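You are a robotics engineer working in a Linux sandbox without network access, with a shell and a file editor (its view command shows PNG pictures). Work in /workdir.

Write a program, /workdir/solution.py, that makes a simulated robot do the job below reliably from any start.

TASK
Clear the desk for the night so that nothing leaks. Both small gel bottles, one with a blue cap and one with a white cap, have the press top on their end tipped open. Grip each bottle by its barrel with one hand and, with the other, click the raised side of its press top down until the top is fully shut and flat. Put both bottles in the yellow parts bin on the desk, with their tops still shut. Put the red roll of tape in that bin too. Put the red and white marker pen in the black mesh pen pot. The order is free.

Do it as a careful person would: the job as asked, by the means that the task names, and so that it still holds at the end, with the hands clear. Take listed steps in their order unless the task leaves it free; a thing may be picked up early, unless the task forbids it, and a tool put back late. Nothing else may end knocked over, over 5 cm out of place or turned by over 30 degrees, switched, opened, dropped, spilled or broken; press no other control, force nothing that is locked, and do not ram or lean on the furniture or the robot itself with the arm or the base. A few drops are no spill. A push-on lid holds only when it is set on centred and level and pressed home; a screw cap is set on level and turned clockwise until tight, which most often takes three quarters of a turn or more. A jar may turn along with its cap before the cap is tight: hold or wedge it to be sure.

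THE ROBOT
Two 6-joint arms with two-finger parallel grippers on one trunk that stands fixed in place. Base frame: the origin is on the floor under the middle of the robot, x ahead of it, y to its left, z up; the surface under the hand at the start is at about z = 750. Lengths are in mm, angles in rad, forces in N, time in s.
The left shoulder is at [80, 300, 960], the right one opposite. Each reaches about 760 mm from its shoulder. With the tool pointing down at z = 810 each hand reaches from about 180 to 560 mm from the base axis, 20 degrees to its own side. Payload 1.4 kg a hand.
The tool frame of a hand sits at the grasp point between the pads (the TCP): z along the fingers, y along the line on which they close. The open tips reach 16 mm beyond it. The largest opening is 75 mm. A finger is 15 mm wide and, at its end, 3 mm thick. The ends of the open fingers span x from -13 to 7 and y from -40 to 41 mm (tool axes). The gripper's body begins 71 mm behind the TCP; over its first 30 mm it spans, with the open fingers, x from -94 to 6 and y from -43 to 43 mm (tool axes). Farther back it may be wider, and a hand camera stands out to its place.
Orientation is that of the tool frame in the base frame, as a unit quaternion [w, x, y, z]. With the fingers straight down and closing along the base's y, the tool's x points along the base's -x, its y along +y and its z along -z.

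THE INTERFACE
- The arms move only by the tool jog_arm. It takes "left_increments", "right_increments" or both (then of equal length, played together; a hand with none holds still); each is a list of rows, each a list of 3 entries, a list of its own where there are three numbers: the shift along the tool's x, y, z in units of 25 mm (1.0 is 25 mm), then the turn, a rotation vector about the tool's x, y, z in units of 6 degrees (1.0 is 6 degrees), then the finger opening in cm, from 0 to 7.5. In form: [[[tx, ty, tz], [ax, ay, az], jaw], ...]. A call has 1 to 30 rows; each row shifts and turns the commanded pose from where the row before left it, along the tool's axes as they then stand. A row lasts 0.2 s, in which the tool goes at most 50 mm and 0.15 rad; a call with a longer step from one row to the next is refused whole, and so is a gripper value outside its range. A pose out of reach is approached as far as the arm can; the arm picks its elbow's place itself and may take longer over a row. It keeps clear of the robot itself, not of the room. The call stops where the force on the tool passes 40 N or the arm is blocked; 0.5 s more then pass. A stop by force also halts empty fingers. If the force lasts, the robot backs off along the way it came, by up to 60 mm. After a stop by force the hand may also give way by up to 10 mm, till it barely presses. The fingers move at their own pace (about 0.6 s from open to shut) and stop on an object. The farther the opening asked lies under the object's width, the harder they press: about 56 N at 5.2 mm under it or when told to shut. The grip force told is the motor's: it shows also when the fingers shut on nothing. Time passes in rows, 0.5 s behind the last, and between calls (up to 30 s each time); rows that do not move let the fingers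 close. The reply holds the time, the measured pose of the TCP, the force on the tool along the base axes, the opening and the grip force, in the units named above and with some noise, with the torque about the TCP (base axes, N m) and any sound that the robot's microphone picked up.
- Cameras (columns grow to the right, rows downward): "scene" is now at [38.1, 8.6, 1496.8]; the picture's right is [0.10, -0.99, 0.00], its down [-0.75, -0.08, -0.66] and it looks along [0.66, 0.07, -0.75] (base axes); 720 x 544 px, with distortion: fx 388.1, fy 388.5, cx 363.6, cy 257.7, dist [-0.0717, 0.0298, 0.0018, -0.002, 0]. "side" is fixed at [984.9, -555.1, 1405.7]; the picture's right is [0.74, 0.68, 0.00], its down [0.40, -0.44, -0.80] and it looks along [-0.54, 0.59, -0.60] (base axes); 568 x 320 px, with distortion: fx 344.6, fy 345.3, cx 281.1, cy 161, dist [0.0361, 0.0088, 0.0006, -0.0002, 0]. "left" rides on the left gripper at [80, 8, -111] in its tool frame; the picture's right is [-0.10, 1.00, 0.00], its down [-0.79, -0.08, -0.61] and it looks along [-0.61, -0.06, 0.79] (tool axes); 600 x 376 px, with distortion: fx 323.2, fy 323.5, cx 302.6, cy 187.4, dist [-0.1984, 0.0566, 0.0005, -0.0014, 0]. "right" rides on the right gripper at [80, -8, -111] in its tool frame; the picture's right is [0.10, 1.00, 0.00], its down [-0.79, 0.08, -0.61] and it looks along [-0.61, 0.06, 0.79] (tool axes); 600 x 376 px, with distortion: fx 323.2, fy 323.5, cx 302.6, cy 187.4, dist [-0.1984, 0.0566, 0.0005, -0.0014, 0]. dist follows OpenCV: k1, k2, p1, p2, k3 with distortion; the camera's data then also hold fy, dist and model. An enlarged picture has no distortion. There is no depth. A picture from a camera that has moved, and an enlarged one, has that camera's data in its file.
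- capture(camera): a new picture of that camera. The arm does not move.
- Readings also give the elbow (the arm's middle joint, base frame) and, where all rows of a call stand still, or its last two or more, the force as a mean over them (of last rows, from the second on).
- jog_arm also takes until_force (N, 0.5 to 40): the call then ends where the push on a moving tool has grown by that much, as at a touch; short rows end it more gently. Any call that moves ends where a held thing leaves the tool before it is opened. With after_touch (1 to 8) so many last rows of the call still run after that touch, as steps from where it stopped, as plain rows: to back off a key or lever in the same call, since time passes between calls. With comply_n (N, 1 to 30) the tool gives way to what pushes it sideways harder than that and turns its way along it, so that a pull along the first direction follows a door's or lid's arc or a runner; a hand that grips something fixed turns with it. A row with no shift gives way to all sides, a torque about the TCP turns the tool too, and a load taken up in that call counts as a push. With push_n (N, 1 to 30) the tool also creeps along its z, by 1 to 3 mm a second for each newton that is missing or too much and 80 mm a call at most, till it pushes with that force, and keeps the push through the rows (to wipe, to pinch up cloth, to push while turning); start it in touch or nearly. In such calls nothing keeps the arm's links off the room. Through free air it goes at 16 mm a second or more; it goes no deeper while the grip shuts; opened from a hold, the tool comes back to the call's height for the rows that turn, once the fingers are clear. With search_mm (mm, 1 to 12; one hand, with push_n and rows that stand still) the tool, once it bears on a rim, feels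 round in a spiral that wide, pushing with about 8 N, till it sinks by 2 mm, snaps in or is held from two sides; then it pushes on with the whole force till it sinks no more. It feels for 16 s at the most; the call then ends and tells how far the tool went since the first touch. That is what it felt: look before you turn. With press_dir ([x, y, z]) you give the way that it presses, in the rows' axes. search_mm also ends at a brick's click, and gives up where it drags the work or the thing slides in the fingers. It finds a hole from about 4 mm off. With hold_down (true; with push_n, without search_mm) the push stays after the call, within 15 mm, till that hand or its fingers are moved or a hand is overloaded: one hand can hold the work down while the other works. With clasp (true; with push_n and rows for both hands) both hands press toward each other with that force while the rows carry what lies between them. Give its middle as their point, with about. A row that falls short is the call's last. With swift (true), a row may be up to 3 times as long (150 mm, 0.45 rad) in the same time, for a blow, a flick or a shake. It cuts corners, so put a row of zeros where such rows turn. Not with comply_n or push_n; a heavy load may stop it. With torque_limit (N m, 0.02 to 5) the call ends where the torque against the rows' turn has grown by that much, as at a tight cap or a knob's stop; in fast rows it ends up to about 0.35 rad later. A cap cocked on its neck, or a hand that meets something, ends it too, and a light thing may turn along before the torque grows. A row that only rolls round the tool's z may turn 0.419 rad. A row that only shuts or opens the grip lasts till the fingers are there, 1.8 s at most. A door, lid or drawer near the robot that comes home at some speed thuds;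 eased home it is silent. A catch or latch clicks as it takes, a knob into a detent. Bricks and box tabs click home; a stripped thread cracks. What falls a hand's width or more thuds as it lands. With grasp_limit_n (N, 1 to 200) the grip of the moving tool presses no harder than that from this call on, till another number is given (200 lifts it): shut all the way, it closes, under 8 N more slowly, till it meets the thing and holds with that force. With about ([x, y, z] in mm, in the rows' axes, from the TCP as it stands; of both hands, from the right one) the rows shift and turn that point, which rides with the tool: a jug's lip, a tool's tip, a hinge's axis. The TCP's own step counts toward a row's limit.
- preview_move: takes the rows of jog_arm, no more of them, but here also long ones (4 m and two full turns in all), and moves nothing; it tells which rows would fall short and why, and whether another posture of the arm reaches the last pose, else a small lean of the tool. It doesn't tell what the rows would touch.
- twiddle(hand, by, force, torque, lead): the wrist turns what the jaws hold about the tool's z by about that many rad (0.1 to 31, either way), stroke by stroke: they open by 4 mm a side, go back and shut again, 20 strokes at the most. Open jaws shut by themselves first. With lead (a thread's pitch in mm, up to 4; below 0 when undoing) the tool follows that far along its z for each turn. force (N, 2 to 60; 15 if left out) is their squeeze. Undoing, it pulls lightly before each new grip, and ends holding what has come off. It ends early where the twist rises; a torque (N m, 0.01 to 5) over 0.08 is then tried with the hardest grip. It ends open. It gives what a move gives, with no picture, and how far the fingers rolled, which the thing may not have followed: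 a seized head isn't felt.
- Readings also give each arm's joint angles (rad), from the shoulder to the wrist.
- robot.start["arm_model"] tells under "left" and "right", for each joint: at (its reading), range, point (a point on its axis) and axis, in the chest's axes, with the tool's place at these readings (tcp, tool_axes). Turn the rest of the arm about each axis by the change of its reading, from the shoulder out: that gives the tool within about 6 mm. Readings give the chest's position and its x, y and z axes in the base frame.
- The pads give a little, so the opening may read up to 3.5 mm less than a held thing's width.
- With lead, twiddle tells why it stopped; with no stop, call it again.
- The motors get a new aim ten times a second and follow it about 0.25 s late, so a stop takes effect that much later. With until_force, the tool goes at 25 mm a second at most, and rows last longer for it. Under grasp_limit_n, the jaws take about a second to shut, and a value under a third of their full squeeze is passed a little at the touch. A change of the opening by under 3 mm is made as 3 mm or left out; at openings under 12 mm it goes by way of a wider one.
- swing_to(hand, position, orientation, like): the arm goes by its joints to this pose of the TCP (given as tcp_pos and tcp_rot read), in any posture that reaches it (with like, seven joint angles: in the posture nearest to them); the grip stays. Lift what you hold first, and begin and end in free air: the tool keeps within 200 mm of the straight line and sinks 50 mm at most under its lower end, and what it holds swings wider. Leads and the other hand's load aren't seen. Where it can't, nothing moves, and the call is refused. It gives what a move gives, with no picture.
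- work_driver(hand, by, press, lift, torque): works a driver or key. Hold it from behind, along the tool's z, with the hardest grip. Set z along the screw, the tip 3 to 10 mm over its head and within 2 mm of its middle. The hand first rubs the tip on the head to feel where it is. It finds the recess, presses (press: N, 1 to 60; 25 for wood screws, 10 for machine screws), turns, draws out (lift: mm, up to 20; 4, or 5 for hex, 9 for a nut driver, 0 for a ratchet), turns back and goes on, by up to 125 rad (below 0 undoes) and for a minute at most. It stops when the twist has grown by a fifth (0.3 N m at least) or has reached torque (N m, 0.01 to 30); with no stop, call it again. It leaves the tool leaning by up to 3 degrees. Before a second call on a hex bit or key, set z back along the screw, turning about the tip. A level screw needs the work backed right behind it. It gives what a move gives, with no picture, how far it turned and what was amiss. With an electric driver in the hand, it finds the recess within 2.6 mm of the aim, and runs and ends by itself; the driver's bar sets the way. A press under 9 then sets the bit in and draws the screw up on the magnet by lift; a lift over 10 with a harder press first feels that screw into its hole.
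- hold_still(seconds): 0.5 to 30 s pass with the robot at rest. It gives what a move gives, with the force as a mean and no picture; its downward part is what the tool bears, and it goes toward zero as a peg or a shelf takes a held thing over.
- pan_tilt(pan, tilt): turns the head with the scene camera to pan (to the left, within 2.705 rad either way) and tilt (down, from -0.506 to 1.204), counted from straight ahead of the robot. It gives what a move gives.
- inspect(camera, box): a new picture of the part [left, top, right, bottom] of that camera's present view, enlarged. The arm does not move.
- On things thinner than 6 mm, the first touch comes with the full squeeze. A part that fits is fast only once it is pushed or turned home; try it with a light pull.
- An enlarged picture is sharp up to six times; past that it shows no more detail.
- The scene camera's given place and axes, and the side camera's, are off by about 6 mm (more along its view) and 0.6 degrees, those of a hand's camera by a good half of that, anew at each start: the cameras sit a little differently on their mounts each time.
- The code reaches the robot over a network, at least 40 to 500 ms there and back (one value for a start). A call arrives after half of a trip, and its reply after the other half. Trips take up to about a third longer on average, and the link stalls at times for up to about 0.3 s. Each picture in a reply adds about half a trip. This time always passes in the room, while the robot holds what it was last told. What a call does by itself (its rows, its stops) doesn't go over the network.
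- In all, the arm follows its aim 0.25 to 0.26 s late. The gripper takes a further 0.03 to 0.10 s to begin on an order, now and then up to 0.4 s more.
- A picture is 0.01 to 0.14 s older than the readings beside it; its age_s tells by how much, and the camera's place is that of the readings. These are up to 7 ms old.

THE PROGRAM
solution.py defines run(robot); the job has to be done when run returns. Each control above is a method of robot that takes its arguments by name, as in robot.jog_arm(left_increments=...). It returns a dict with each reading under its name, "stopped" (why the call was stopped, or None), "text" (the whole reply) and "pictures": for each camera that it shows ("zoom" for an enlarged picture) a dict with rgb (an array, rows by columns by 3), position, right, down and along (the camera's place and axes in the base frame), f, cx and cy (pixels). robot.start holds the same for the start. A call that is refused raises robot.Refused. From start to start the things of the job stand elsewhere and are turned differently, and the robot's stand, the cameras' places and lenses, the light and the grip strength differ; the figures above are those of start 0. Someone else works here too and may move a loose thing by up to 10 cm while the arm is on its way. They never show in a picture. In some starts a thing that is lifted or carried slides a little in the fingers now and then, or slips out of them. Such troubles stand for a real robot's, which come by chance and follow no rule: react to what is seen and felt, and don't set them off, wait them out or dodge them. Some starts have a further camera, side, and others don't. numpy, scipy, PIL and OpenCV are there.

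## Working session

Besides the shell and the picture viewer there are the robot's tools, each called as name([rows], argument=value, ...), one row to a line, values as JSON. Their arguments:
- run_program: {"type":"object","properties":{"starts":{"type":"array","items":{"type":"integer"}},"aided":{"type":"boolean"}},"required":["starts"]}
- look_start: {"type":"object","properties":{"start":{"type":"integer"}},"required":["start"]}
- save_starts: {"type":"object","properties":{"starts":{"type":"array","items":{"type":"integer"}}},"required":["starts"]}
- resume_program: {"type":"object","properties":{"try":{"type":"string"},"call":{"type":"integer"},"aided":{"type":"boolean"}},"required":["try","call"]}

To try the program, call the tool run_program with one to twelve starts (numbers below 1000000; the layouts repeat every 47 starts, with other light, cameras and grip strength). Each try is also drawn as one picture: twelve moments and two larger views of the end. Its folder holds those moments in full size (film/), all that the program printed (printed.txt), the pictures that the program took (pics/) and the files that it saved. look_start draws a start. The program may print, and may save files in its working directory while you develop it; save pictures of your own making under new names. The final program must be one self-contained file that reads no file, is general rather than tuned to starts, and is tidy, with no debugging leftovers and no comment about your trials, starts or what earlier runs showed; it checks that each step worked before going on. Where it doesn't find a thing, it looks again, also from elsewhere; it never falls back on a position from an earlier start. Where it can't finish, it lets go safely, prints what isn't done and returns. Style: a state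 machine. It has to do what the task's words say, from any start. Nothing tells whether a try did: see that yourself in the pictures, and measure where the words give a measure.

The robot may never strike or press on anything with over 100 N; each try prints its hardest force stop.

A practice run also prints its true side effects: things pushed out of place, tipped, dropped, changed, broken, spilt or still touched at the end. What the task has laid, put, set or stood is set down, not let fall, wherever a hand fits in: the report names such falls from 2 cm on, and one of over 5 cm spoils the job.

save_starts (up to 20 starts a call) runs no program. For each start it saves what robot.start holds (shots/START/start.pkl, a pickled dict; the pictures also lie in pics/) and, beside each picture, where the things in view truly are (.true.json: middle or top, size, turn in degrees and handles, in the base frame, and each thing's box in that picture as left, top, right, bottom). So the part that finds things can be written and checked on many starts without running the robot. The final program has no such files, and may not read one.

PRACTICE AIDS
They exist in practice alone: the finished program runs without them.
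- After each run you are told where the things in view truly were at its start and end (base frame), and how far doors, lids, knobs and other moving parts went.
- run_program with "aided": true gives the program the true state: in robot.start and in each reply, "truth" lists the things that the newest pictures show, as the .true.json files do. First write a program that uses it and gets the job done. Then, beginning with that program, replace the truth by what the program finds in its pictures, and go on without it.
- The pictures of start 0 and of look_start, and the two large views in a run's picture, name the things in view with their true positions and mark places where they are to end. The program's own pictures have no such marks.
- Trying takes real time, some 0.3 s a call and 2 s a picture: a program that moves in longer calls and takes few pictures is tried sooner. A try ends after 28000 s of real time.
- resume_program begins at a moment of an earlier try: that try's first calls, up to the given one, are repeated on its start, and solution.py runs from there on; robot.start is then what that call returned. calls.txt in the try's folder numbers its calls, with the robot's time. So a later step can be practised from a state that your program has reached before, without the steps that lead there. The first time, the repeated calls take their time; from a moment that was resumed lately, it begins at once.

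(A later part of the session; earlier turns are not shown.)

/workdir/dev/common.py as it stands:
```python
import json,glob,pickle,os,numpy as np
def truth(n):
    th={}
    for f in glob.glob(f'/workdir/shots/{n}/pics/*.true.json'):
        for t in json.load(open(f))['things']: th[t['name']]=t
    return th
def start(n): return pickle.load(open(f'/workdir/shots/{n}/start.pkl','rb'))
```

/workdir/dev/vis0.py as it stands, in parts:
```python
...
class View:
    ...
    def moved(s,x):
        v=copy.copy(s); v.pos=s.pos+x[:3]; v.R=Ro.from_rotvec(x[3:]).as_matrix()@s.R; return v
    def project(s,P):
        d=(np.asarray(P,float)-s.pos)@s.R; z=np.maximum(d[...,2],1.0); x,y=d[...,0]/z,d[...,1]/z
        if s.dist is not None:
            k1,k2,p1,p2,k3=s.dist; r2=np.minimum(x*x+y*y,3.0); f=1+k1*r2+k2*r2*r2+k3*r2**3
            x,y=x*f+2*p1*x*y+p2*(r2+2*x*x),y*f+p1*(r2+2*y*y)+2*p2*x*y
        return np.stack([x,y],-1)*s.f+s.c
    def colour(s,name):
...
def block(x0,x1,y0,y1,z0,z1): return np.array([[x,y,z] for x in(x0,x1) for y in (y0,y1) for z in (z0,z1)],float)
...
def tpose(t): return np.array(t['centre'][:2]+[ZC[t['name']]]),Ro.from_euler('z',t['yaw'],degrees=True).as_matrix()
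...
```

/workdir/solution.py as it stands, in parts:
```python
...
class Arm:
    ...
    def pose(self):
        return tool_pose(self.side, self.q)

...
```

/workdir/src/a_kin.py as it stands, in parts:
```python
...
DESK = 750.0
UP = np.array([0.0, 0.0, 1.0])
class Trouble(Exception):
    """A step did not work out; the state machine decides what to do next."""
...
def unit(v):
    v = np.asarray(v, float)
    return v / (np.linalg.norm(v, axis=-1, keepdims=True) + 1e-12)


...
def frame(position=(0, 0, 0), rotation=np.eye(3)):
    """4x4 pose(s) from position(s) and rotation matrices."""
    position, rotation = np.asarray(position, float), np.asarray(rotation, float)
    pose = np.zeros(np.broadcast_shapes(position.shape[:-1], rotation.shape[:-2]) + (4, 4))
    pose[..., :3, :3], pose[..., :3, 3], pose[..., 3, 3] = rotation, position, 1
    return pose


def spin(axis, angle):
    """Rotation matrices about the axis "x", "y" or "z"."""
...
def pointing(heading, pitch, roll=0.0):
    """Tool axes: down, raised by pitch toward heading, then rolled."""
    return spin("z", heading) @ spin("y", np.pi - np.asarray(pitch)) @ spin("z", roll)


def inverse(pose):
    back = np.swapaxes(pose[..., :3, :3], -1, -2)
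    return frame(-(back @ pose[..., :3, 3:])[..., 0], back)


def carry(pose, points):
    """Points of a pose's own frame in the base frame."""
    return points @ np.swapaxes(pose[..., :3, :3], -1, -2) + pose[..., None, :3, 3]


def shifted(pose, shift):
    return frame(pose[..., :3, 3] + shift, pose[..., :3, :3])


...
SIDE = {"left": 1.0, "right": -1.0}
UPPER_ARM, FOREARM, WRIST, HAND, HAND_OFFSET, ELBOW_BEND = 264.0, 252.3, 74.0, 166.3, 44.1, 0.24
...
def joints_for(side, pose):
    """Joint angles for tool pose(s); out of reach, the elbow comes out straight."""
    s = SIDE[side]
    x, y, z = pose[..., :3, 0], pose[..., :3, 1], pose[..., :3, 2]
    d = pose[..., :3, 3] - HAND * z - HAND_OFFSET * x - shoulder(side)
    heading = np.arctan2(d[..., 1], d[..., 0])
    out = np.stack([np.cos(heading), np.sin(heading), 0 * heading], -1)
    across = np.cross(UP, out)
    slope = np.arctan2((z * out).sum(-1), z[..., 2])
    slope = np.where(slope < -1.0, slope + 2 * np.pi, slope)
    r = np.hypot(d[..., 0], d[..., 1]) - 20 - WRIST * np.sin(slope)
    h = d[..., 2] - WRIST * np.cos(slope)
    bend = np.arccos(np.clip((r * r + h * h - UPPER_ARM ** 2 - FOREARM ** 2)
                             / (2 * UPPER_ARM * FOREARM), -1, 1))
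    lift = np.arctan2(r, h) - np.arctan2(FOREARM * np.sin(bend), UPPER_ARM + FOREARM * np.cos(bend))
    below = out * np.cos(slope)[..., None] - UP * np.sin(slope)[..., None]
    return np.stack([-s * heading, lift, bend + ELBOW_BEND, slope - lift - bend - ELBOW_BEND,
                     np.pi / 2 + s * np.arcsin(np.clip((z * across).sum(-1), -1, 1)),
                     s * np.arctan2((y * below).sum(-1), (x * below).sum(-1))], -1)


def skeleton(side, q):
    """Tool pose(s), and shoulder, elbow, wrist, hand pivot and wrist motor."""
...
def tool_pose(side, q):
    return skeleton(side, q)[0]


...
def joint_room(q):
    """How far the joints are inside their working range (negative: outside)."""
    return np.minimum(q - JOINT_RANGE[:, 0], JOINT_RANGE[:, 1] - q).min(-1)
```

View /workdir/view/a.png

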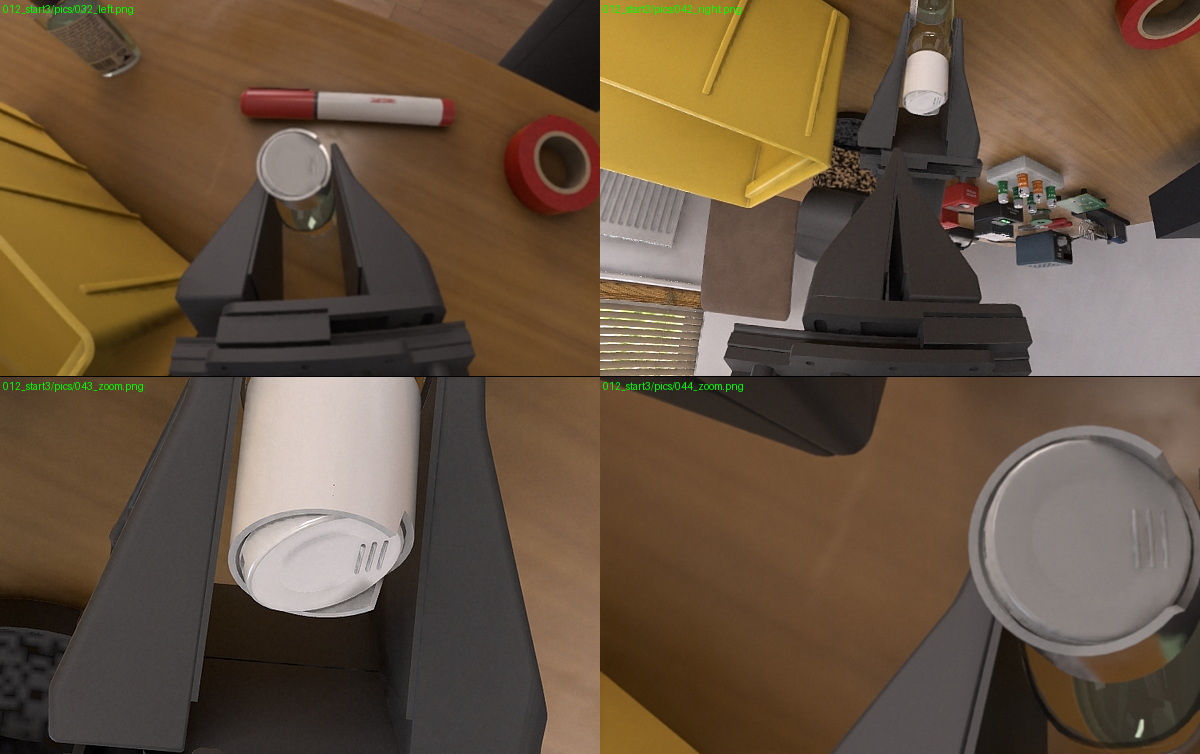

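```bash
cd /workdir
cat > src/c_shapes.py <<'EOF'

# ------------------------------------------------------ shapes and clearance

BOTTLE_HALF_HEIGHT, CAP_TOP, CAP_RADIUS = 44.5, 57.0, 11.5
FINGER_PROFILE = ((16, -6, 3), (8, -13, 6), (0, -21, 9), (-10, -31, 13), (-20, -41, 17),
                  (-33, -57, 27), (-46, -94, 36), (-58, -94, 36))
FINGERTIP = np.array([[x, y, 16.0] for x in (-5.5, 6.5) for y in (-2.5, 2.5)])


def hand_balls(side, jaw):
    """The hand as balls (x, y, z, radius) in the tool frame."""
    balls = []
    for z, edge, thick in FINGER_PROFILE:
        for s in (1, -1):
            if z > -15:
                balls += [(x, s * (jaw / 2 + thick), z, 0) for x in np.linspace(7, edge, 2 + (z < 5))]
                balls += [(x, s * jaw / 2, z, 0) for x in (7, edge)]
            else:
                r = thick / 2
                balls += [(x, s * (jaw / 2 + r), z, r) for x in np.linspace(10 - r, edge + r - 3, 4)]
    balls += [(x, y, -70, 15) for x in np.linspace(-82, -6, 5) for y in (-33, -11, 11, 33)]
    balls += [(-44, 0, z, 33) for z in (-100, -125, -150)]
    balls += [(x, 8 * SIDE[side], -116, 9) for x in range(-4, 70, 12)] + [(86, 8 * SIDE[side], -116, 20)]
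    return np.array(balls, float)


def moved_balls(pose, balls):
    points = carry(pose, balls[:, :3])
    return np.concatenate([points, np.broadcast_to(balls[:, 3:], points.shape[:-1] + (1,))], -1)


def arm_balls(side, q, jaw):
    """The whole arm as balls in the base frame."""
    pose, (top, elbow, wrist, pivot, motor) = (lambda s: (s[0], np.moveaxis(s[1], -2, 0)))(skeleton(side, q))
    centres = [top + (elbow - top) * t for t in (0, 0.25, 0.5, 0.75, 1)]
    centres += [elbow + (wrist - elbow) * t for t in (0.2, 0.4, 0.6, 0.8, 1)] + [pivot, motor]
    centres = np.stack(centres, -2)
    radii = np.broadcast_to(np.array([50.0] * 5 + [42.0] * 5 + [40.0, 38.0])[:, None], centres.shape[:-1] + (1,))
    return np.concatenate([moved_balls(pose, hand_balls(side, jaw)), np.concatenate([centres, radii], -1)], -2)


def gap_between(balls, others):
    """Least distance from each set of balls to the matching set of others."""
    a, b = balls[..., :3] - others[..., :1, :3], others[..., :3] - others[..., :1, :3]
    square = (a * a).sum(-1)[..., None] + (b * b).sum(-1)[..., None, :] - 2 * a @ np.swapaxes(b, -1, -2)
    return (np.sqrt(np.maximum(square, 0)) - balls[..., 3:] - others[..., None, :, 3]).min((-1, -2))


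def prism_distance(points, prism):
    """Signed distance to an upright prism with rounded corners, hollow if it has a wall."""
    x, y, half_x, half_y, corner, low, high, wall = prism
    dx, dy = np.abs(points[:, 0] - x) - half_x + corner, np.abs(points[:, 1] - y) - half_y + corner
    flat = np.hypot(np.maximum(dx, 0), np.maximum(dy, 0)) + np.minimum(np.maximum(dx, dy), 0) - corner
    if wall:
        flat = np.abs(flat + wall / 2) - wall / 2
    tall = np.maximum(low - points[:, 2], points[:, 2] - high)
    return np.hypot(np.maximum(flat, 0), np.maximum(tall, 0)) + np.minimum(np.maximum(flat, tall), 0)


def ring_of_balls(radius, z, size, count):
    return [(radius * math.cos(a), radius * math.sin(a), z, size) for a in np.arange(count) * 2 * np.pi / count]


BEAM = (-100, 0, 270, 440, 0, 0, 858, 0)
PRISMS = {
    "bottle": [(0, 0, 19, 12.5, 10, -44.5, 31, 0), (0, 0, 11.5, 11.5, 11.5, 31, 60, 0)],
    "tape": [(0, 0, 31, 31, 31, -9.5, 9.5, 15)],
    "marker": [(0, 0, 67.5, 9.5, 4, -9, 10, 0)],
    "pot": [(0, 0, 40, 40, 40, -49, 49, 3)],
    "bin": [(71.5, 0, 3.5, 117.5, 0, -62.5, 62.5, 0), (-71.5, 0, 3.5, 117.5, 0, -62.5, 62.5, 0),
            (0, 114.5, 75, 3, 0, -62.5, 62.5, 0), (0, 110, 75, 7.5, 0, 52, 62.5, 0),
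            (0, -114.5, 75, 3, 0, -62.5, 5, 0)],
}
BALLS = {kind: np.array(balls, float) for kind, balls in {
    "bottle": [(x, 0, z, 12.5) for x in (-7, 7) for z in (-32, -15, 2, 19)] + [(0, 0, 46, 12)],
    "tape": ring_of_balls(22, 0, 9.5, 14),
    "marker": [(x, 0, 0, 9) for x in np.linspace(-58.5, 58.5, 12)],
    "pot": ring_of_balls(25, -34, 15, 8) + ring_of_balls(25, 34, 15, 8),
    "bin": [(x, y, z, 12) for z in (-50.5, 0, 50.5) for x in np.linspace(-64, 64, 7)
            for y in np.linspace(-107, 107, 11) if abs(x) > 63 or abs(y) > 106],
}.items()}
REST_HEIGHT = {"bottle": 44.5, "tape": 9.5, "marker": 9.0, "pot": 49.0, "bin": 62.5}
CONTAINER_FLOOR = DESK + 4.0
CLUTTER_HEIGHT = 55.0
MAP_CORNER, MAP_CELL, MAP_CELLS = np.array([100.0, -600.0]), 4.0, (240, 320)
ROOMY = 30.0


def map_cells(points):
    cells = np.rint((points[..., :2] - MAP_CORNER) / MAP_CELL).astype(int)
    return np.clip(cells[..., 0], 0, MAP_CELLS[0] - 1), np.clip(cells[..., 1], 0, MAP_CELLS[1] - 1)


def map_points():
    return np.concatenate([MAP_CORNER + MAP_CELL * np.moveaxis(np.indices(MAP_CELLS), 0, -1),
                           np.full(MAP_CELLS + (1,), DESK)], -1)


def distance_to(kind, pose, balls):
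    """Distance of each ball of a flat list to a thing; exact up to ROOMY."""
    reach = max(math.hypot(abs(p[0]) + p[2], abs(p[1]) + p[3], max(-p[5], p[6])) for p in PRISMS[kind])
    offset = balls[:, :3] - pose[:3, 3]
    near = np.flatnonzero(np.einsum("ij,ij->i", offset, offset) < (reach + ROOMY + balls[:, 3]) ** 2)
    local = offset[near] @ pose[:3, :3]
    distance = np.full(len(balls), ROOMY)
    distance[near] = np.min([prism_distance(local, p) for p in PRISMS[kind]], 0) - balls[near, 3]
    return distance

EOF
cat > dev/ps.py <<'EOF'
exec(open('/workdir/src/a_kin.py').read()); exec(open('/workdir/src/c_shapes.py').read())
np.set_printoptions(precision=0,suppress=True,linewidth=200); rad=np.radians
print(len(hand_balls('left',50)))
rng=np.random.default_rng(0)
for st in ((450,100),(450,0),(380,0),(520,0),(450,-100),(520,100),(560,-100)):
  for hold,pr in (('left','right'),('right','left')):
    N=200000
    hh=rng.uniform(-np.pi,np.pi,N); hp=rng.uniform(rad(35),rad(60),N); hz=rng.uniform(795,812,N)
    H=frame(np.c_[np.full(N,st[0]),np.full(N,st[1]),hz],pointing(hh,hp,np.pi))
    ph=rng.uniform(-np.pi,np.pi,N); pp=rng.uniform(0,rad(60),N); pl=rng.uniform(-np.pi,np.pi,N)
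    R=pointing(ph,pp,pl); tip=np.array([*st,852.])+6*spin('z',hh)[:,:,1]
    P=frame(tip-R@[0,0,16.],R)
    qh,qp=joints_for(hold,H),joints_for(pr,P); ok=np.flatnonzero((joint_room(qh)>.08)&(joint_room(qp)>.08))[:3000]
    if not len(ok): print(st,hold,'none'); continue
    bh,bp=arm_balls(hold,qh[ok],25),arm_balls(pr,qp[ok],0)
    g=gap_between(bh,bp); low=(bh[...,2]-bh[...,3]).min(1)-750; g[low<4]=-99
    for mx in (25,45,60):
        gg=np.where(pp[ok]<rad(mx),g,-99); i=gg.argmax(); j=ok[i]
        print(st,hold,mx,'gap %.0f'%gg[i],'n>25',(gg>25).sum(),'hold',np.degrees([hh[j],hp[j]]),'%.0f'%hz[j],'press',np.degrees([ph[j],pp[j],pl[j]]))
EOF
python3 dev/ps.py
```

```text
99
(450, 100) left 25 gap 24 n>25 0 hold [-93.  49.] 812 press [ 69.  22. 134.]
(450, 100) left 45 gap 32 n>25 19 hold [-91.  47.] 798 press [ 89.  45. 158.]
(450, 100) left 60 gap 32 n>25 48 hold [-102.   48.] 800 press [48. 54. 88.]
(450, 100) right 25 gap 26 n>25 1 hold [111.  54.] 809 press [ -64.   19. -139.]
(450, 100) right 45 gap 31 n>25 16 hold [109.  42.] 797 press [-96.  37. 165.]
(450, 100) right 60 gap 32 n>25 36 hold [108.  43.] 796 press [-104.   56. -107.]
(450, 0) left 25 gap 26 n>25 1 hold [-117.   51.] 809 press [ 68.  19. 148.]
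(450, 0) left 45 gap 29 n>25 9 hold [-120.   49.] 803 press [41. 39. 99.]
(450, 0) left 60 gap 31 n>25 32 hold [-114.   45.] 796 press [75. 56. 95.]
(450, 0) right 25 gap 26 n>25 1 hold [102.  48.] 805 press [ -77.   25. -153.]
(450, 0) right 45 gap 30 n>25 12 hold [113.  41.] 796 press [ -76.   42. -152.]
(450, 0) right 60 gap 32 n>25 36 hold [102.  45.] 800 press [-105.   50. -135.]
(380, 0) left 25 gap 25 n>25 1 hold [-131.   48.] 804 press [ 135.   25. -176.]
(380, 0) left 45 gap 30 n>25 13 hold [-110.   45.] 797 press [102.  35. 173.]
(380, 0) left 60 gap 30 n>25 39 hold [-110.   45.] 797 press [102.  35. 173.]
(380, 0) right 25 gap 21 n>25 0 hold [107.  53.] 808 press [-124.   24.  160.]
(380, 0) right 45 gap 30 n>25 13 hold [122.  47.] 801 press [ -74.   37. -138.]
(380, 0) right 60 gap 34 n>25 42 hold [108.  45.] 797 press [ -98.   53. -119.]
(520, 0) left 25 gap 28 n>25 2 hold [-97.  51.] 806 press [ 78.  24. 140.]
(520, 0) left 45 gap 30 n>25 13 hold [-105.   46.] 801 press [ 102.   32. -172.]
(520, 0) left 60 gap 32 n>25 52 hold [-100.   46.] 799 press [ 50.  59. 101.]
(520, 0) right 25 gap 28 n>25 2 hold [101.  50.] 803 press [ -76.   20. -154.]
(520, 0) right 45 gap 30 n>25 7 hold [100.  41.] 797 press [-102.   41. -176.]
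(520, 0) right 60 gap 33 n>25 26 hold [102.  44.] 796 press [ -88.   52. -160.]
(450, -100) left 25 gap 24 n>25 0 hold [-111.   51.] 811 press [ 72.  17. 140.]
(450, -100) left 45 gap 29 n>25 18 hold [-110.   48.] 803 press [ 57.  44. 101.]
(450, -100) left 60 gap 31 n>25 41 hold [-108.   46.] 799 press [58. 59. 83.]
(450, -100) right 25 gap 23 n>25 0 hold [85. 53.] 809 press [ -76.   12. -144.]
(450, -100) right 45 gap 33 n>25 9 hold [85. 45.] 797 press [-103.   40. -170.]
(450, -100) right 60 gap 33 n>25 34 hold [85. 45.] 797 press [-103.   40. -170.]
(520, 100) left 25 gap 6 n>25 0 hold [-92.  41.] 808 press [ 54.  23. 116.]
(520, 100) left 45 gap 31 n>25 13 hold [-87.  45.] 796 press [ 72.  41. 125.]
(520, 100) left 60 gap 32 n>25 55 hold [-92.  46.] 798 press [ 79.  55. 107.]
(520, 100) right none
(560, -100) left none
(560, -100) right 25 gap -99 n>25 0 hold [94. 59.] 803 press [ -41.   42. -103.]
(560, -100) right 45 gap 27 n>25 3 hold [94. 50.] 803 press [ -53.   44. -103.]
(560, -100) right 60 gap 30 n>25 16 hold [92. 41.] 796 press [ -80.   58. -132.]
```

```bash
cd /workdir; python3 - <<'EOF'
s=open('src/a_kin.py').read()
s=s.replace('''    bend = np.arccos(np.clip((r * r + h * h - UPPER_ARM ** 2 - FOREARM ** 2)
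                             / (2 * UPPER_ARM * FOREARM), -1, 1))
''','''    stretch = (r * r + h * h - UPPER_ARM ** 2 - FOREARM ** 2) / (2 * UPPER_ARM * FOREARM)
    bend = np.arccos(np.clip(stretch, -1, 1)) - 2 * np.maximum(stretch - 1, 0)
''').replace("out of reach, the elbow comes out straight.","out of reach, the elbow comes out overstretched.")
open('src/a_kin.py','w').write(s)
EOF
cat > src/f_plan.py <<'EOF'

# ----------------------------------------------------------------- planning

IMPOSSIBLE = 1000.0
APPROACH = 55.0
GRIP_WIDTH = {"bottle": 23.0, "tape": 61.0, "marker": 18.0, "bin": 3.0}
OPEN_JAW = {"bottle": 48.0, "tape": 75.0, "marker": 42.0, "bin": 30.0}
FREE_JAW = {"bottle": 37.0, "tape": 71.0, "marker": 36.0, "bin": 30.0}


def search(cost, bounds, rng, first=12000, rounds=7, brood=10):
    """Random search that closes in on the cheapest parameters; returns them and their cost."""
    low, high = np.array(bounds, float).T
    trials = rng.uniform(low, high, (first, len(low)))
    trials[0] = (low + high) / 2
    costs = cost(trials)
    for i in range(rounds):
        best = np.argsort(costs)[:20]
        parents = np.repeat(trials[best], brood, 0)
        change = rng.normal(size=parents.shape) * (rng.random(parents.shape) < 0.5)
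        children = np.clip(parents + change * (high - low) * 0.13 * 0.78 ** i, low, high)
        trials, costs = np.vstack([trials[best], children]), np.r_[costs[best], cost(children)]
    best = costs.argmin()
    return trials[best:best + 1], float(costs[best])


def barrier(lack, slope):
    """No cost while nothing is lacking, else prohibitive and growing."""
    return np.where(lack > 0, IMPOSSIBLE + slope * lack, 0.0)


def staged(cheap, dear, most=350):
    """Add a slow cost to the best candidates of a quick one; the rest count as impossible."""
    chosen = np.argsort(cheap)[:most]
    chosen = chosen[cheap[chosen] < IMPOSSIBLE]
    total = cheap + 4 * IMPOSSIBLE
    if len(chosen):
        total[chosen] = cheap[chosen] + dear(chosen)
    return total


def way_out(pose, upward, length, count):
    """Poses on a straight line away from tool poses, between backward (0) and upward (1)."""
    way = unit(upward[:, None] * UP - (1 - upward[:, None]) * pose[:, :3, 2])
    along = np.linspace(0, 1, count)[:, None] * (way * np.reshape(length(way), (-1, 1)))[:, None]
    return shifted(pose[:, None], along)


def lowest(pose, balls):
    return (pose[..., 2, :3] @ balls[:, :3].T - balls[:, 3]).min(-1) + pose[..., 2, 3]


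def tilt_of(pose):
    return np.arccos(np.clip(pose[..., 2, 2], -1, 1))


class Planner:
    """Finds poses and paths that keep the joints in range and the arms off everything."""

    def __init__(self, world, arms):
        self.world, self.arms = world, arms
        self.rng = np.random.default_rng(0)

    def joint_cost(self, side, q):
        """Cost of sequences of postures (..., steps, 6) for coming near a joint's end."""
        room = joint_room(q - self.arms[side].offsets).min(-1)
        return barrier(-room, 500) + 120 * np.maximum(0.2 - room, 0)

    def gaps(self, side, balls, skip=(), near=(), other=True):
        """Clearances of ball sets (..., n, 4): desk, beam, other arm, things, and last the clutter."""
        shape, flat = balls.shape[:-1], balls.reshape(-1, 4)
        low = np.flatnonzero(flat[:, 2] - flat[:, 3] < DESK + 170)
        some = flat[low]
        bottom = some[:, 2] - some[:, 3]

        def least(chosen, distance):
            full = np.full(len(flat), ROOMY)
            full[chosen] = np.minimum(distance, ROOMY)
            return full.reshape(shape).min(-1)

        gaps = [least(low, 2 * (bottom - DESK) + 12), least(low, prism_distance(some, BEAM) - some[:, 3] - 8)]
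        if other:
            arm = self.arms["left" if side == "right" else "right"]
            theirs = arm_balls(arm.side, arm.q, arm.width)
            close = np.flatnonzero(((flat[:, :3] > theirs[:, :3].min(0) - 130)
                                    & (flat[:, :3] < theirs[:, :3].max(0) + 130)).all(1))
            between = (cdist(flat[close, :3], theirs[:, :3]) - theirs[:, 3]).min(1) - flat[close, 3]
            gaps.append(least(close, between - 14))
        for thing in self.world.things.values():
            if thing.pose is not None and thing not in skip:
                distance = distance_to(thing.kind, thing.pose, some)
                gaps.append(least(low, distance + 6 * (thing in near)))
        gaps.append(least(low, np.maximum(self.world.clutter[map_cells(some)] - some[:, 3],
                                          bottom - DESK - CLUTTER_HEIGHT)))
        return np.stack(gaps, -1)

    @staticmethod
    def crowding(gaps, need=6.0):
        """Cost of clearances (..., steps, obstacles); clutter is only guessed, so it forbids nothing."""
        tight = ((ROOMY - np.maximum(gaps, 0)) / 6) ** 2
        return (barrier(need - gaps[..., :-1].min((-1, -2)), 10) + tight.max(-2).sum(-1) + tight.mean(-2).sum(-1)
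                + 8 * np.clip(5 - gaps[..., -1].min(-1), 0, 25))

    def body(self, side, q, jaw, kind=None, grip=None):
        """Balls of an arm and, if grip gives its pose in the tool frame, of what it holds."""
        balls = arm_balls(side, q, jaw)
        if kind is None:
            return balls
        return np.concatenate([balls, moved_balls(tool_pose(side, q) @ grip, BALLS[kind])], -2)

    # ---- free paths

    def path(self, side, goal, load=None):
        """A joint path to the goal posture through two points on the way."""
        arm = self.arms[side]
        start = arm.q
        kind, grip = (load.kind, load.grip) if load else (None, None)
        jaw = max(arm.width, arm.jaw)
        travel = np.linalg.norm(np.diff(arm_balls(side, np.linspace(start, goal, 6), jaw)[..., :3], axis=0), axis=-1)
        count = int(np.clip(travel.sum(0).max() / 75, 2, 12))

        def postures(x):
            corners = np.linspace(start, goal, 4) + np.pad(x.reshape(-1, 2, 6), ((0, 0), (1, 1), (0, 0)))
            part = np.arange(1, count + 1)[:, None] / count
            return (corners[:, :-1, None] + np.diff(corners, axis=1)[:, :, None] * part).reshape(len(x), -1, 6)

        def cost(x):
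            q = postures(x)
            ends = min(joint_room(np.array([start, goal]) - arm.offsets).min(), 0)
            cheap = barrier(ends - 0.005 - joint_room(q - arm.offsets).min(-1), 500) + 6 * (x * x).sum(1) ** 0.5
            if kind == "bottle":
                tilts = tilt_of(tool_pose(side, q) @ grip)
                cheap += 150 * np.maximum(tilts.max(1) - np.maximum(tilts[:, 0], tilts[:, -1]) - 0.2, 0)

            def dear(i):
                gaps = self.gaps(side, self.body(side, q[i], jaw, kind, grip), skip=[load])
                return self.crowding(np.minimum(gaps + relief, ROOMY), 8.0) + 3 * np.mean(
                    ((ROOMY - np.minimum(gaps, ROOMY)) / 6) ** 2, 1).sum(-1)
            return staged(cheap, dear, 60)

        end_gaps = self.gaps(side, self.body(side, np.array([start, goal]), jaw, kind, grip), skip=[load])
        steps = np.arange(1, 3 * count + 1)[:, None]
        relief = np.maximum(np.maximum(ROOMY - end_gaps[0], 0) * 0.5 ** (steps - 1),
                            np.maximum(ROOMY - end_gaps[1], 0) * 0.5 ** (3 * count - steps))
        best = np.zeros((1, 12))
        price = cost(best)[0]
        spread = np.tile([0.25, 0.55, 0.55, 0.55, 0.35, 0.4], 2)
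        for scale in (0.5, 1.0, 1.5):
            if price < (12 if scale == 0.5 else 150):
                break
            x, new_price = search(cost, np.outer(spread * scale, [-1, 1]), self.rng, 120, 5, 3)
            if new_price < price:
                best, price = x, new_price
        if price >= IMPOSSIBLE:
            raise Trouble(f"no free path for the {side} arm")
        return postures(best)[0]

    # ---- grips

    @staticmethod
    def grips(thing, x):
        """Tool poses that grip a thing, and their cost, from four numbers between -1 and 1."""
        a, b, c, d = x.T
        if thing.kind == "tape":
            pitch = 0.3 + 0.65 * b
            turn = pointing(3.3 * a, pitch)
            pose, cost = frame(thing.pose[:3, 3] - turn @ [0, 0, 8.0], turn), 12 * pitch ** 2
        elif thing.kind == "bottle" and thing.upright:
            pitch = 0.4 + 0.95 * b
            height = 35 + 16 * np.cos(pitch) + 7 * np.abs(np.sin(pitch))
            pose, cost = thing.pose @ frame(height[:, None] * UP, pointing(3.3 * a, pitch)), 6 * pitch ** 2
        else:
            if thing.kind == "marker":
                axis = thing.pose[:3, 0] * np.where(d > 0, 1, -1)[:, None]
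                along = 16 + 32 * np.abs(d)
                cost = 0.3 * np.abs(along - 36)
            else:
                axis = thing.pose[:3, 2] * np.ones((len(x), 1))
                along, cost = 44 + 0 * d, 0 * d
            pitch, lean = 0.3 + 0.7 * b, 0.2 * a
            heading = np.arctan2(-axis[:, 1], -axis[:, 0])
            turn = spin("z", heading) @ spin("x", lean) @ pointing(0 * a, pitch, np.pi * (c > 0))
            pose = frame(thing.pose[:3, 3] + axis * along[:, None] - turn @ [0, 0, 6.0], turn)
            cost = cost + 10 * pitch ** 2 + 900 * lean ** 2
        fingers = hand_balls("left", OPEN_JAW[thing.kind])[:30]
        rise = np.maximum(DESK + 1 - lowest(pose, fingers), 0)
        return shifted(pose, rise[:, None] * UP), cost + barrier(rise - 6, 10)

    def move(self, side, thing, spot, held=False, effort=1):
        """Plan to take a thing (unless it is held) to a spot; returns a Move."""
        kind = thing.kind

        def build(x):
            if held:
                take, cost = np.repeat((thing.pose @ inverse(thing.grip))[None], len(x), 0), 0.0
            else:
                take, cost = self.grips(thing, x[:, :4])
            grip = inverse(take) @ thing.pose
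            rest, rest_cost = spot.poses(thing, x[:, 6:], grip)
            depth = np.maximum(spot.rim + 14 - lowest(rest, BALLS[kind]), 35)
            come = way_out(take, 0.6 * x[:, 4], lambda way: APPROACH, 3)
            leave = way_out(rest @ inverse(grip), x[:, 5], lambda way: depth / np.maximum(way[:, 2], 0.45), 5)
            return come, leave, grip, rest, cost + rest_cost

        def cost(x):
            come, leave, grip, _, cheap = build(x)
            q_come = joints_for(side, np.concatenate([come, shifted(come[:, :1], 30 * UP)], 1))
            q_leave = joints_for(side, leave)
            cheap = cheap + self.joint_cost(side, q_leave) + (0 if held else self.joint_cost(side, q_come))

            def dear(i):
                balls = self.body(side, q_leave[i], FREE_JAW[kind], kind, grip[i, None])
                total = self.crowding(self.gaps(side, balls, skip=[thing], other=False))
                if not held:
                    balls = self.body(side, q_come[i, :3], OPEN_JAW[kind])
                    total += self.crowding(self.gaps(side, balls, near=[thing], other=False))
                return total
            return staged(cheap, dear)

        bounds = [(-1, 1)] * 4 + [(0, 1), (0.2, 1)] + spot.bounds(thing)
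        x, price = search(cost, bounds, self.rng, 12000 * effort, 6 + 2 * effort, 10 * effort)
        come, leave, _, rest, _ = build(x)
        return Move(side, thing, spot, price, come[0, 0], come[0, -1], leave[0, 0], leave[0, -1], rest[0])


class Move:
    """A planned pick and place: tool poses at and before the grip, and at and above the release."""

    def __init__(self, side, thing, spot, cost, take, before, put, above, rest):
        self.side, self.thing, self.spot, self.cost = side, thing, spot, cost
        self.take, self.before, self.put, self.above, self.rest = take, before, put, above, rest


class InBin:
    """Anywhere on the floor of the bin, let go no higher than most_fall."""

    def __init__(self, container, most_fall):
        self.container, self.most_fall, self.rim = container, most_fall, DESK + 125

    def bounds(self, thing):
        lean = 0.7 if thing.kind == "tape" else 0.0
        return [(-50, 50), (-95, 95), (-3.3, 3.3), (-lean, lean), (-lean, lean), (0, self.most_fall)]

    def poses(self, thing, x, grip):
        turn = spin("x", x[:, 3]) @ spin("y", x[:, 4]) @ spin("z", x[:, 2])
        pose = frame(carry(self.container.pose, np.c_[x[:, :2], 0 * x[:, 0]]), turn)
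        lift = x[:, 5] * (thing.kind == "tape")
        pose[:, 2, 3] += CONTAINER_FLOOR + lift - lowest(pose, BALLS[thing.kind])
        fall = pose[:, 2, 3] - CONTAINER_FLOOR - REST_HEIGHT[thing.kind]
        return pose, 4 * fall + barrier(fall - self.most_fall - 0.5, 10)


class InPot:
    """Standing on the floor of the pot, with the end far from the fingers down."""

    def __init__(self, container):
        self.container, self.rim = container, DESK + 98

    def bounds(self, thing):
        return [(-14, 14), (-14, 14), (-3.3, 3.3), (-0.3, 0.3), (-0.3, 0.3)]

    def poses(self, thing, x, grip):
        up_end = np.sign(inverse(grip)[:, 0, 3])
        turn = spin("x", x[:, 3]) @ spin("y", x[:, 4]) @ spin("z", x[:, 2]) @ spin("y", -up_end * np.pi / 2)
        pose = frame(self.container.pose[:3, 3] + np.c_[x[:, :2], 0 * x[:, 0]], turn)
        pose[:, 2, 3] += CONTAINER_FLOOR + 2 - lowest(pose, BALLS[thing.kind])
        return pose, 60 * (x[:, 3] ** 2 + x[:, 4] ** 2)


class OnDesk:
    """Resting on a free part of the desk; wish(poses) prices the places."""

    def __init__(self, world, wish, around=(480, 50, 0), spread=(260, 330, 3.3)):
        self.world, self.wish, self.container, self.rim = world, wish, None, DESK
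        self.around, self.spread = np.array(around, float), np.array(spread, float)

    def bounds(self, thing):
        return list(zip(self.around - self.spread, self.around + self.spread))

    def poses(self, thing, x, grip):
        pose = frame(np.c_[x[:, :2], np.full(len(x), DESK + REST_HEIGHT[thing.kind])], spin("z", x[:, 2]))
        return pose, self.wish(pose) + self.world.off_desk(thing.kind, pose)

EOF
cat > dev/fake.py <<'EOF'
import sys,time; sys.path.insert(0,'/workdir/dev')
from common import truth,start
for f in 'a_kin c_shapes f_plan'.split(): exec(open(f'/workdir/src/{f}.py').read())
np.set_printoptions(precision=0,suppress=True,linewidth=200); rad=np.radians
NAMES={'blue':('hand gel bottle','bottle'),'white':('nearly empty gel bottle','bottle'),'tape':('insulating tape','tape'),'marker':('marker pen','marker'),'pot':('pen pot','pot'),'bin':('parts bin','bin')}
class T:
    def __init__(s,name,kind,pose): s.name,s.kind,s.pose,s.upright=name,kind,pose,True
class W:
    def __init__(s,n):
        t=truth(n); s.things={k:T(k,kind,frame(t[nm]['centre'][:2]+[DESK+REST_HEIGHT[kind]],spin('z',rad(t[nm]['yaw'])))) for k,(nm,kind) in NAMES.items()}
        s.clutter=np.full(MAP_CELLS,99.)
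    def off_desk(s,kind,pose): return 0
class FA:
    def __init__(s,side): s.side=side; s.offsets=np.zeros(6); s.q=joints_for(side,frame([380,400*SIDE[side],1060],pointing(rad(15)*SIDE[side],rad(35)))); s.width=s.jaw=75
def setup(n):
    w=W(n); return w,Planner(w,{s:FA(s) for s in SIDE})
EOF
cat > dev/tab.py <<'EOF'
from fake import *
w,P=setup(0)
for k in ('white','marker','pot'): w.things[k].pose=None
w.things['tape'].pose=frame([400,150,759.5]); w.things['blue'].pose=frame([430,480,794.5])
k=sys.argv[1]
for D in (560,600,640,680,720,760):
    row=[];t0=time.time()
    for psi in range(0,181,30):   # psi: angle between the low front's outward direction and the way to the shoulder
        w.things['bin'].pose=frame([60+D,300,812.5],spin('z',rad(-90+psi)))
        m=P.move('left',w.things[k],InBin(w.things['bin'],15)); row.append(m.cost)
    print(k,D,np.array(row),'%.1fs'%((time.time()-t0)/7),flush=True)
EOF
cd dev; (python3 tab.py tape > /tmp/t1 2>&1 &) ; python3 tab.py blue; sleep 5; cat /tmp/t1
```

```text
blue 560 [13. 11. 11. 11. 11. 12. 13.] 0.6s
blue 600 [13. 12. 12. 12. 13. 14. 14.] 0.5s
blue 640 [15. 14. 14. 14. 15. 17. 17.] 0.5s
blue 680 [17. 16. 16. 25. 26. 21. 21.] 0.4s
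blue 720 [20. 21. 29. 41. 42. 38. 26.] 0.4s
blue 760 [  26.   29.   61. 1222. 1190. 1149. 1163.] 0.4s
tape 560 [1110.   98. 1101.  119.  103.  113. 1114.] 0.8s
tape 600 [1130. 1114. 1144. 1157. 1183. 1201. 1139.] 0.7s
tape 640 [1184. 1187. 1199. 1203. 1213. 1218. 1213.] 0.6s
tape 680 [1188. 1194. 1192. 1289. 1294. 1248. 1228.] 0.6s
tape 720 [1195. 1187. 1272. 1291. 1287. 1294. 1291.] 0.7s
```

```bash
cd /workdir/dev; cat > tab2.py <<'EOF'
from fake import *
w,P=setup(0)
for k in ('white','marker','pot','blue'): w.things[k].pose=None
w.things['tape'].pose=frame([400,200,759.5])
mode=sys.argv[1]
if mode=='wall':
    OPEN_JAW['tape']=30; FREE_JAW['tape']=24
    def grips(thing,x):
        a,b,c,d=x.T; pitch=0.3+0.65*b; turn=pointing(3.3*a,pitch)
        pose=frame(thing.pose[:3,3]-turn@[0,0,8.]+turn[:,:,1]*23.5*np.sign(c)[:,None],turn)
        rise=np.maximum(DESK+1-lowest(pose,hand_balls('left',30)[:30]),0)
        return shifted(pose,rise[:,None]*UP),12*pitch**2
    P.grips=grips
class B(InBin):
    def bounds(s,t): return [(-50,50),(-95,95),(-3.3,3.3),(-1.,1.),(-1.,1.),(0,s.most_fall)]
for D in (520,560,600,640,680,720):
    row=[];t0=time.time()
    for psi in range(0,181,30):
        w.things['bin'].pose=frame([60+D,300,812.5],spin('z',rad(-90+psi)))
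        m=P.move('left',w.things['tape'],B(w.things['bin'],70),effort=2); row.append('%3.0f/%2.0f/%2.0f'%(m.rest[2,3]-763.5 if m.cost<1000 else -1,np.degrees(tilt_of(m.rest)),180-np.degrees(tilt_of(m.put))))
    print(mode,D,'  '.join(row),'%.1fs'%((time.time()-t0)/7),flush=True)
EOF
(python3 tab2.py wall > /tmp/t1 2>&1 &) ; python3 tab2.py outer; sleep 8; cat /tmp/t1
```

```text
outer 520   9/24/15   14/29/21   10/10/11    8/18/13    9/11/13   14/22/18   12/32/15 2.7s
outer 560  12/28/14    8/12/15   10/ 3/19   17/19/21   20/34/24   16/28/20   12/26/23 2.8s
outer 600  17/21/25   14/18/25   24/38/28   23/45/30   27/49/33   22/35/25   24/34/28 2.8s
outer 640  -1/18/18   23/46/36   -1/24/48   29/ 8/38   32/11/38   -1/ 9/31   26/38/39 2.5s
outer 680  -1/13/42   -1/14/42   -1/24/45   -1/34/32   -1/38/58   -1/ 9/49   -1/19/46 2.7s
outer 720  -1/23/45   -1/16/43   -1/50/61   -1/39/57   -1/14/56   -1/10/55   -1/43/56 1.9s
wall 520   0/ 0/ 7    0/ 0/27    0/ 0/38    4/11/12    3/ 4/22    4/11/25   11/29/15 2.9s
wall 560   0/ 0/24    0/ 1/24    0/ 1/34    8/20/19    7/18/19    8/16/18    7/13/15 2.9s
wall 600   0/ 0/30    0/ 0/32    3/ 8/36    9/24/32   11/31/25   11/18/23   13/36/31 2.7s
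wall 640   0/ 1/37    1/ 3/43   12/33/38   16/38/44   15/42/37   23/29/35   14/39/39 2.6s
wall 680   2/ 5/37    3/ 9/42   13/32/53   -1/46/56   -1/41/47   27/33/43   25/42/45 2.5s
wall 720  10/27/55   13/38/56   35/31/63   -1/55/70   -1/38/59   -1/58/68   -1/57/66 1.9s
```

```bash
cd /workdir/dev; python3 - <<'EOF'
import pickle,cv2,numpy as np
from vis0 import *
from t2 import models,d0
ims=[]
for f in ('3left','3right','12left','12right','43left'):
    L=pickle.load(open(f'pose_{f}.pkl','rb')); best=[]
    for n,h,o,th,x in L:
        for key in ('pic','zoom'):
            v=View(o[key]).moved(x); y=v.colour('yellow').sum(); p,R=tpose(th['parts bin'])
            uv=v.project(block(-75,75,-117,117,-62,62)@R.T+p); ins=((uv>-20).all(1)&(uv[:,0]<620)&(uv[:,1]<396)).sum()
            best.append((y*ins**2,v,p,R))
    best.sort(key=lambda t:-t[0])
    for k in ((0,2) if f=='3left' else (0,)):
        _,v,p,R=best[k]; im=v.rgb[...,::-1].copy()
        for P in ([[-75,-117.5,62.5],[75,-117.5,62.5],[75,117.5,62.5],[-75,117.5,62.5]],):
            for u in v.project(np.array(P)@R.T+p): cv2.circle(im,tuple(u.round().astype(int).tolist()),2,(255,0,0),-1)
        ims.append(im)
cv2.imwrite('../view/a.png',np.vstack([np.hstack(ims[i:i+2]) for i in (0,2,4)]))
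EOF
```

```text
Traceback (most recent call last):
  File "<stdin>", line 18, in <module>
ValueError: all the input array dimensions except for the concatenation axis must match exactly, but along dimension 0, the array at index 0 has size 376 and the array at index 1 has size 377
```

View /workdir/view/a.png

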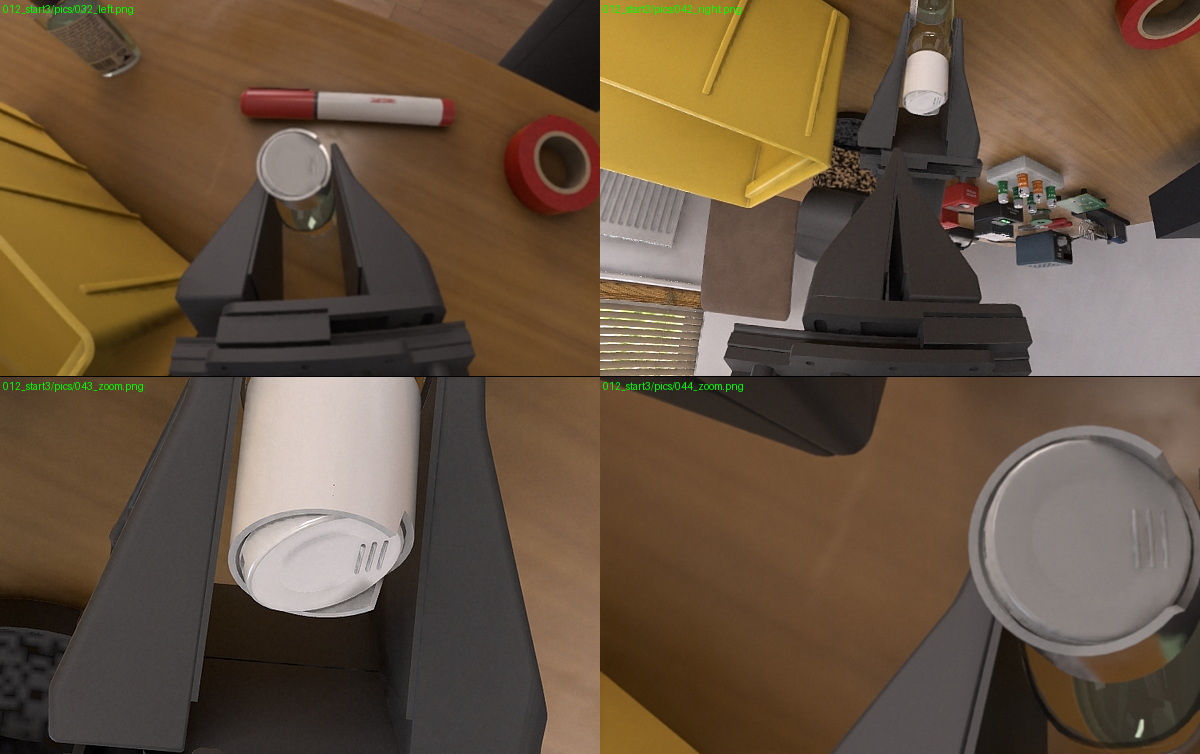

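```bash
cd /workdir/dev; cat > /tmp/b.py <<'EOF'
import pickle,cv2,numpy as np,sys
sys.path.insert(0,'/workdir/dev')
from vis0 import *
ims=[]
for f in ('3left','3right','12left','12right','43left'):
    L=pickle.load(open(f'pose_{f}.pkl','rb')); best=[]
    for n,h,o,th,x in L:
        for key in ('pic','zoom'):
            v=View(o[key]).moved(x); y=v.colour('yellow').sum(); p,R=tpose(th['parts bin'])
            uv=v.project(block(-75,75,-117,117,-62,62)@R.T+p); ins=((uv>-20).all(1)&(uv[:,0]<620)&(uv[:,1]<396)).sum()
            best.append((y*ins**2,v,p,R))
    best.sort(key=lambda t:-t[0])
    for k in ((0,2) if f=='3left' else (0,)):
        _,v,p,R=best[k]; im=v.rgb[...,::-1].copy()
        for P in ([[-75,-117.5,62.5],[75,-117.5,62.5],[75,117.5,62.5],[-75,117.5,62.5]],):
            for u in v.project(np.array(P)@R.T+p): cv2.circle(im,tuple(u.round().astype(int).tolist()),2,(255,0,0),-1)
        ims.append(cv2.resize(im,(600,376)))
cv2.imwrite('../view/a.png',np.vstack([np.hstack(ims[i:i+2]) for i in (0,2,4)]))
EOF
python3 /tmp/b.py
```

```text
(no output)
```

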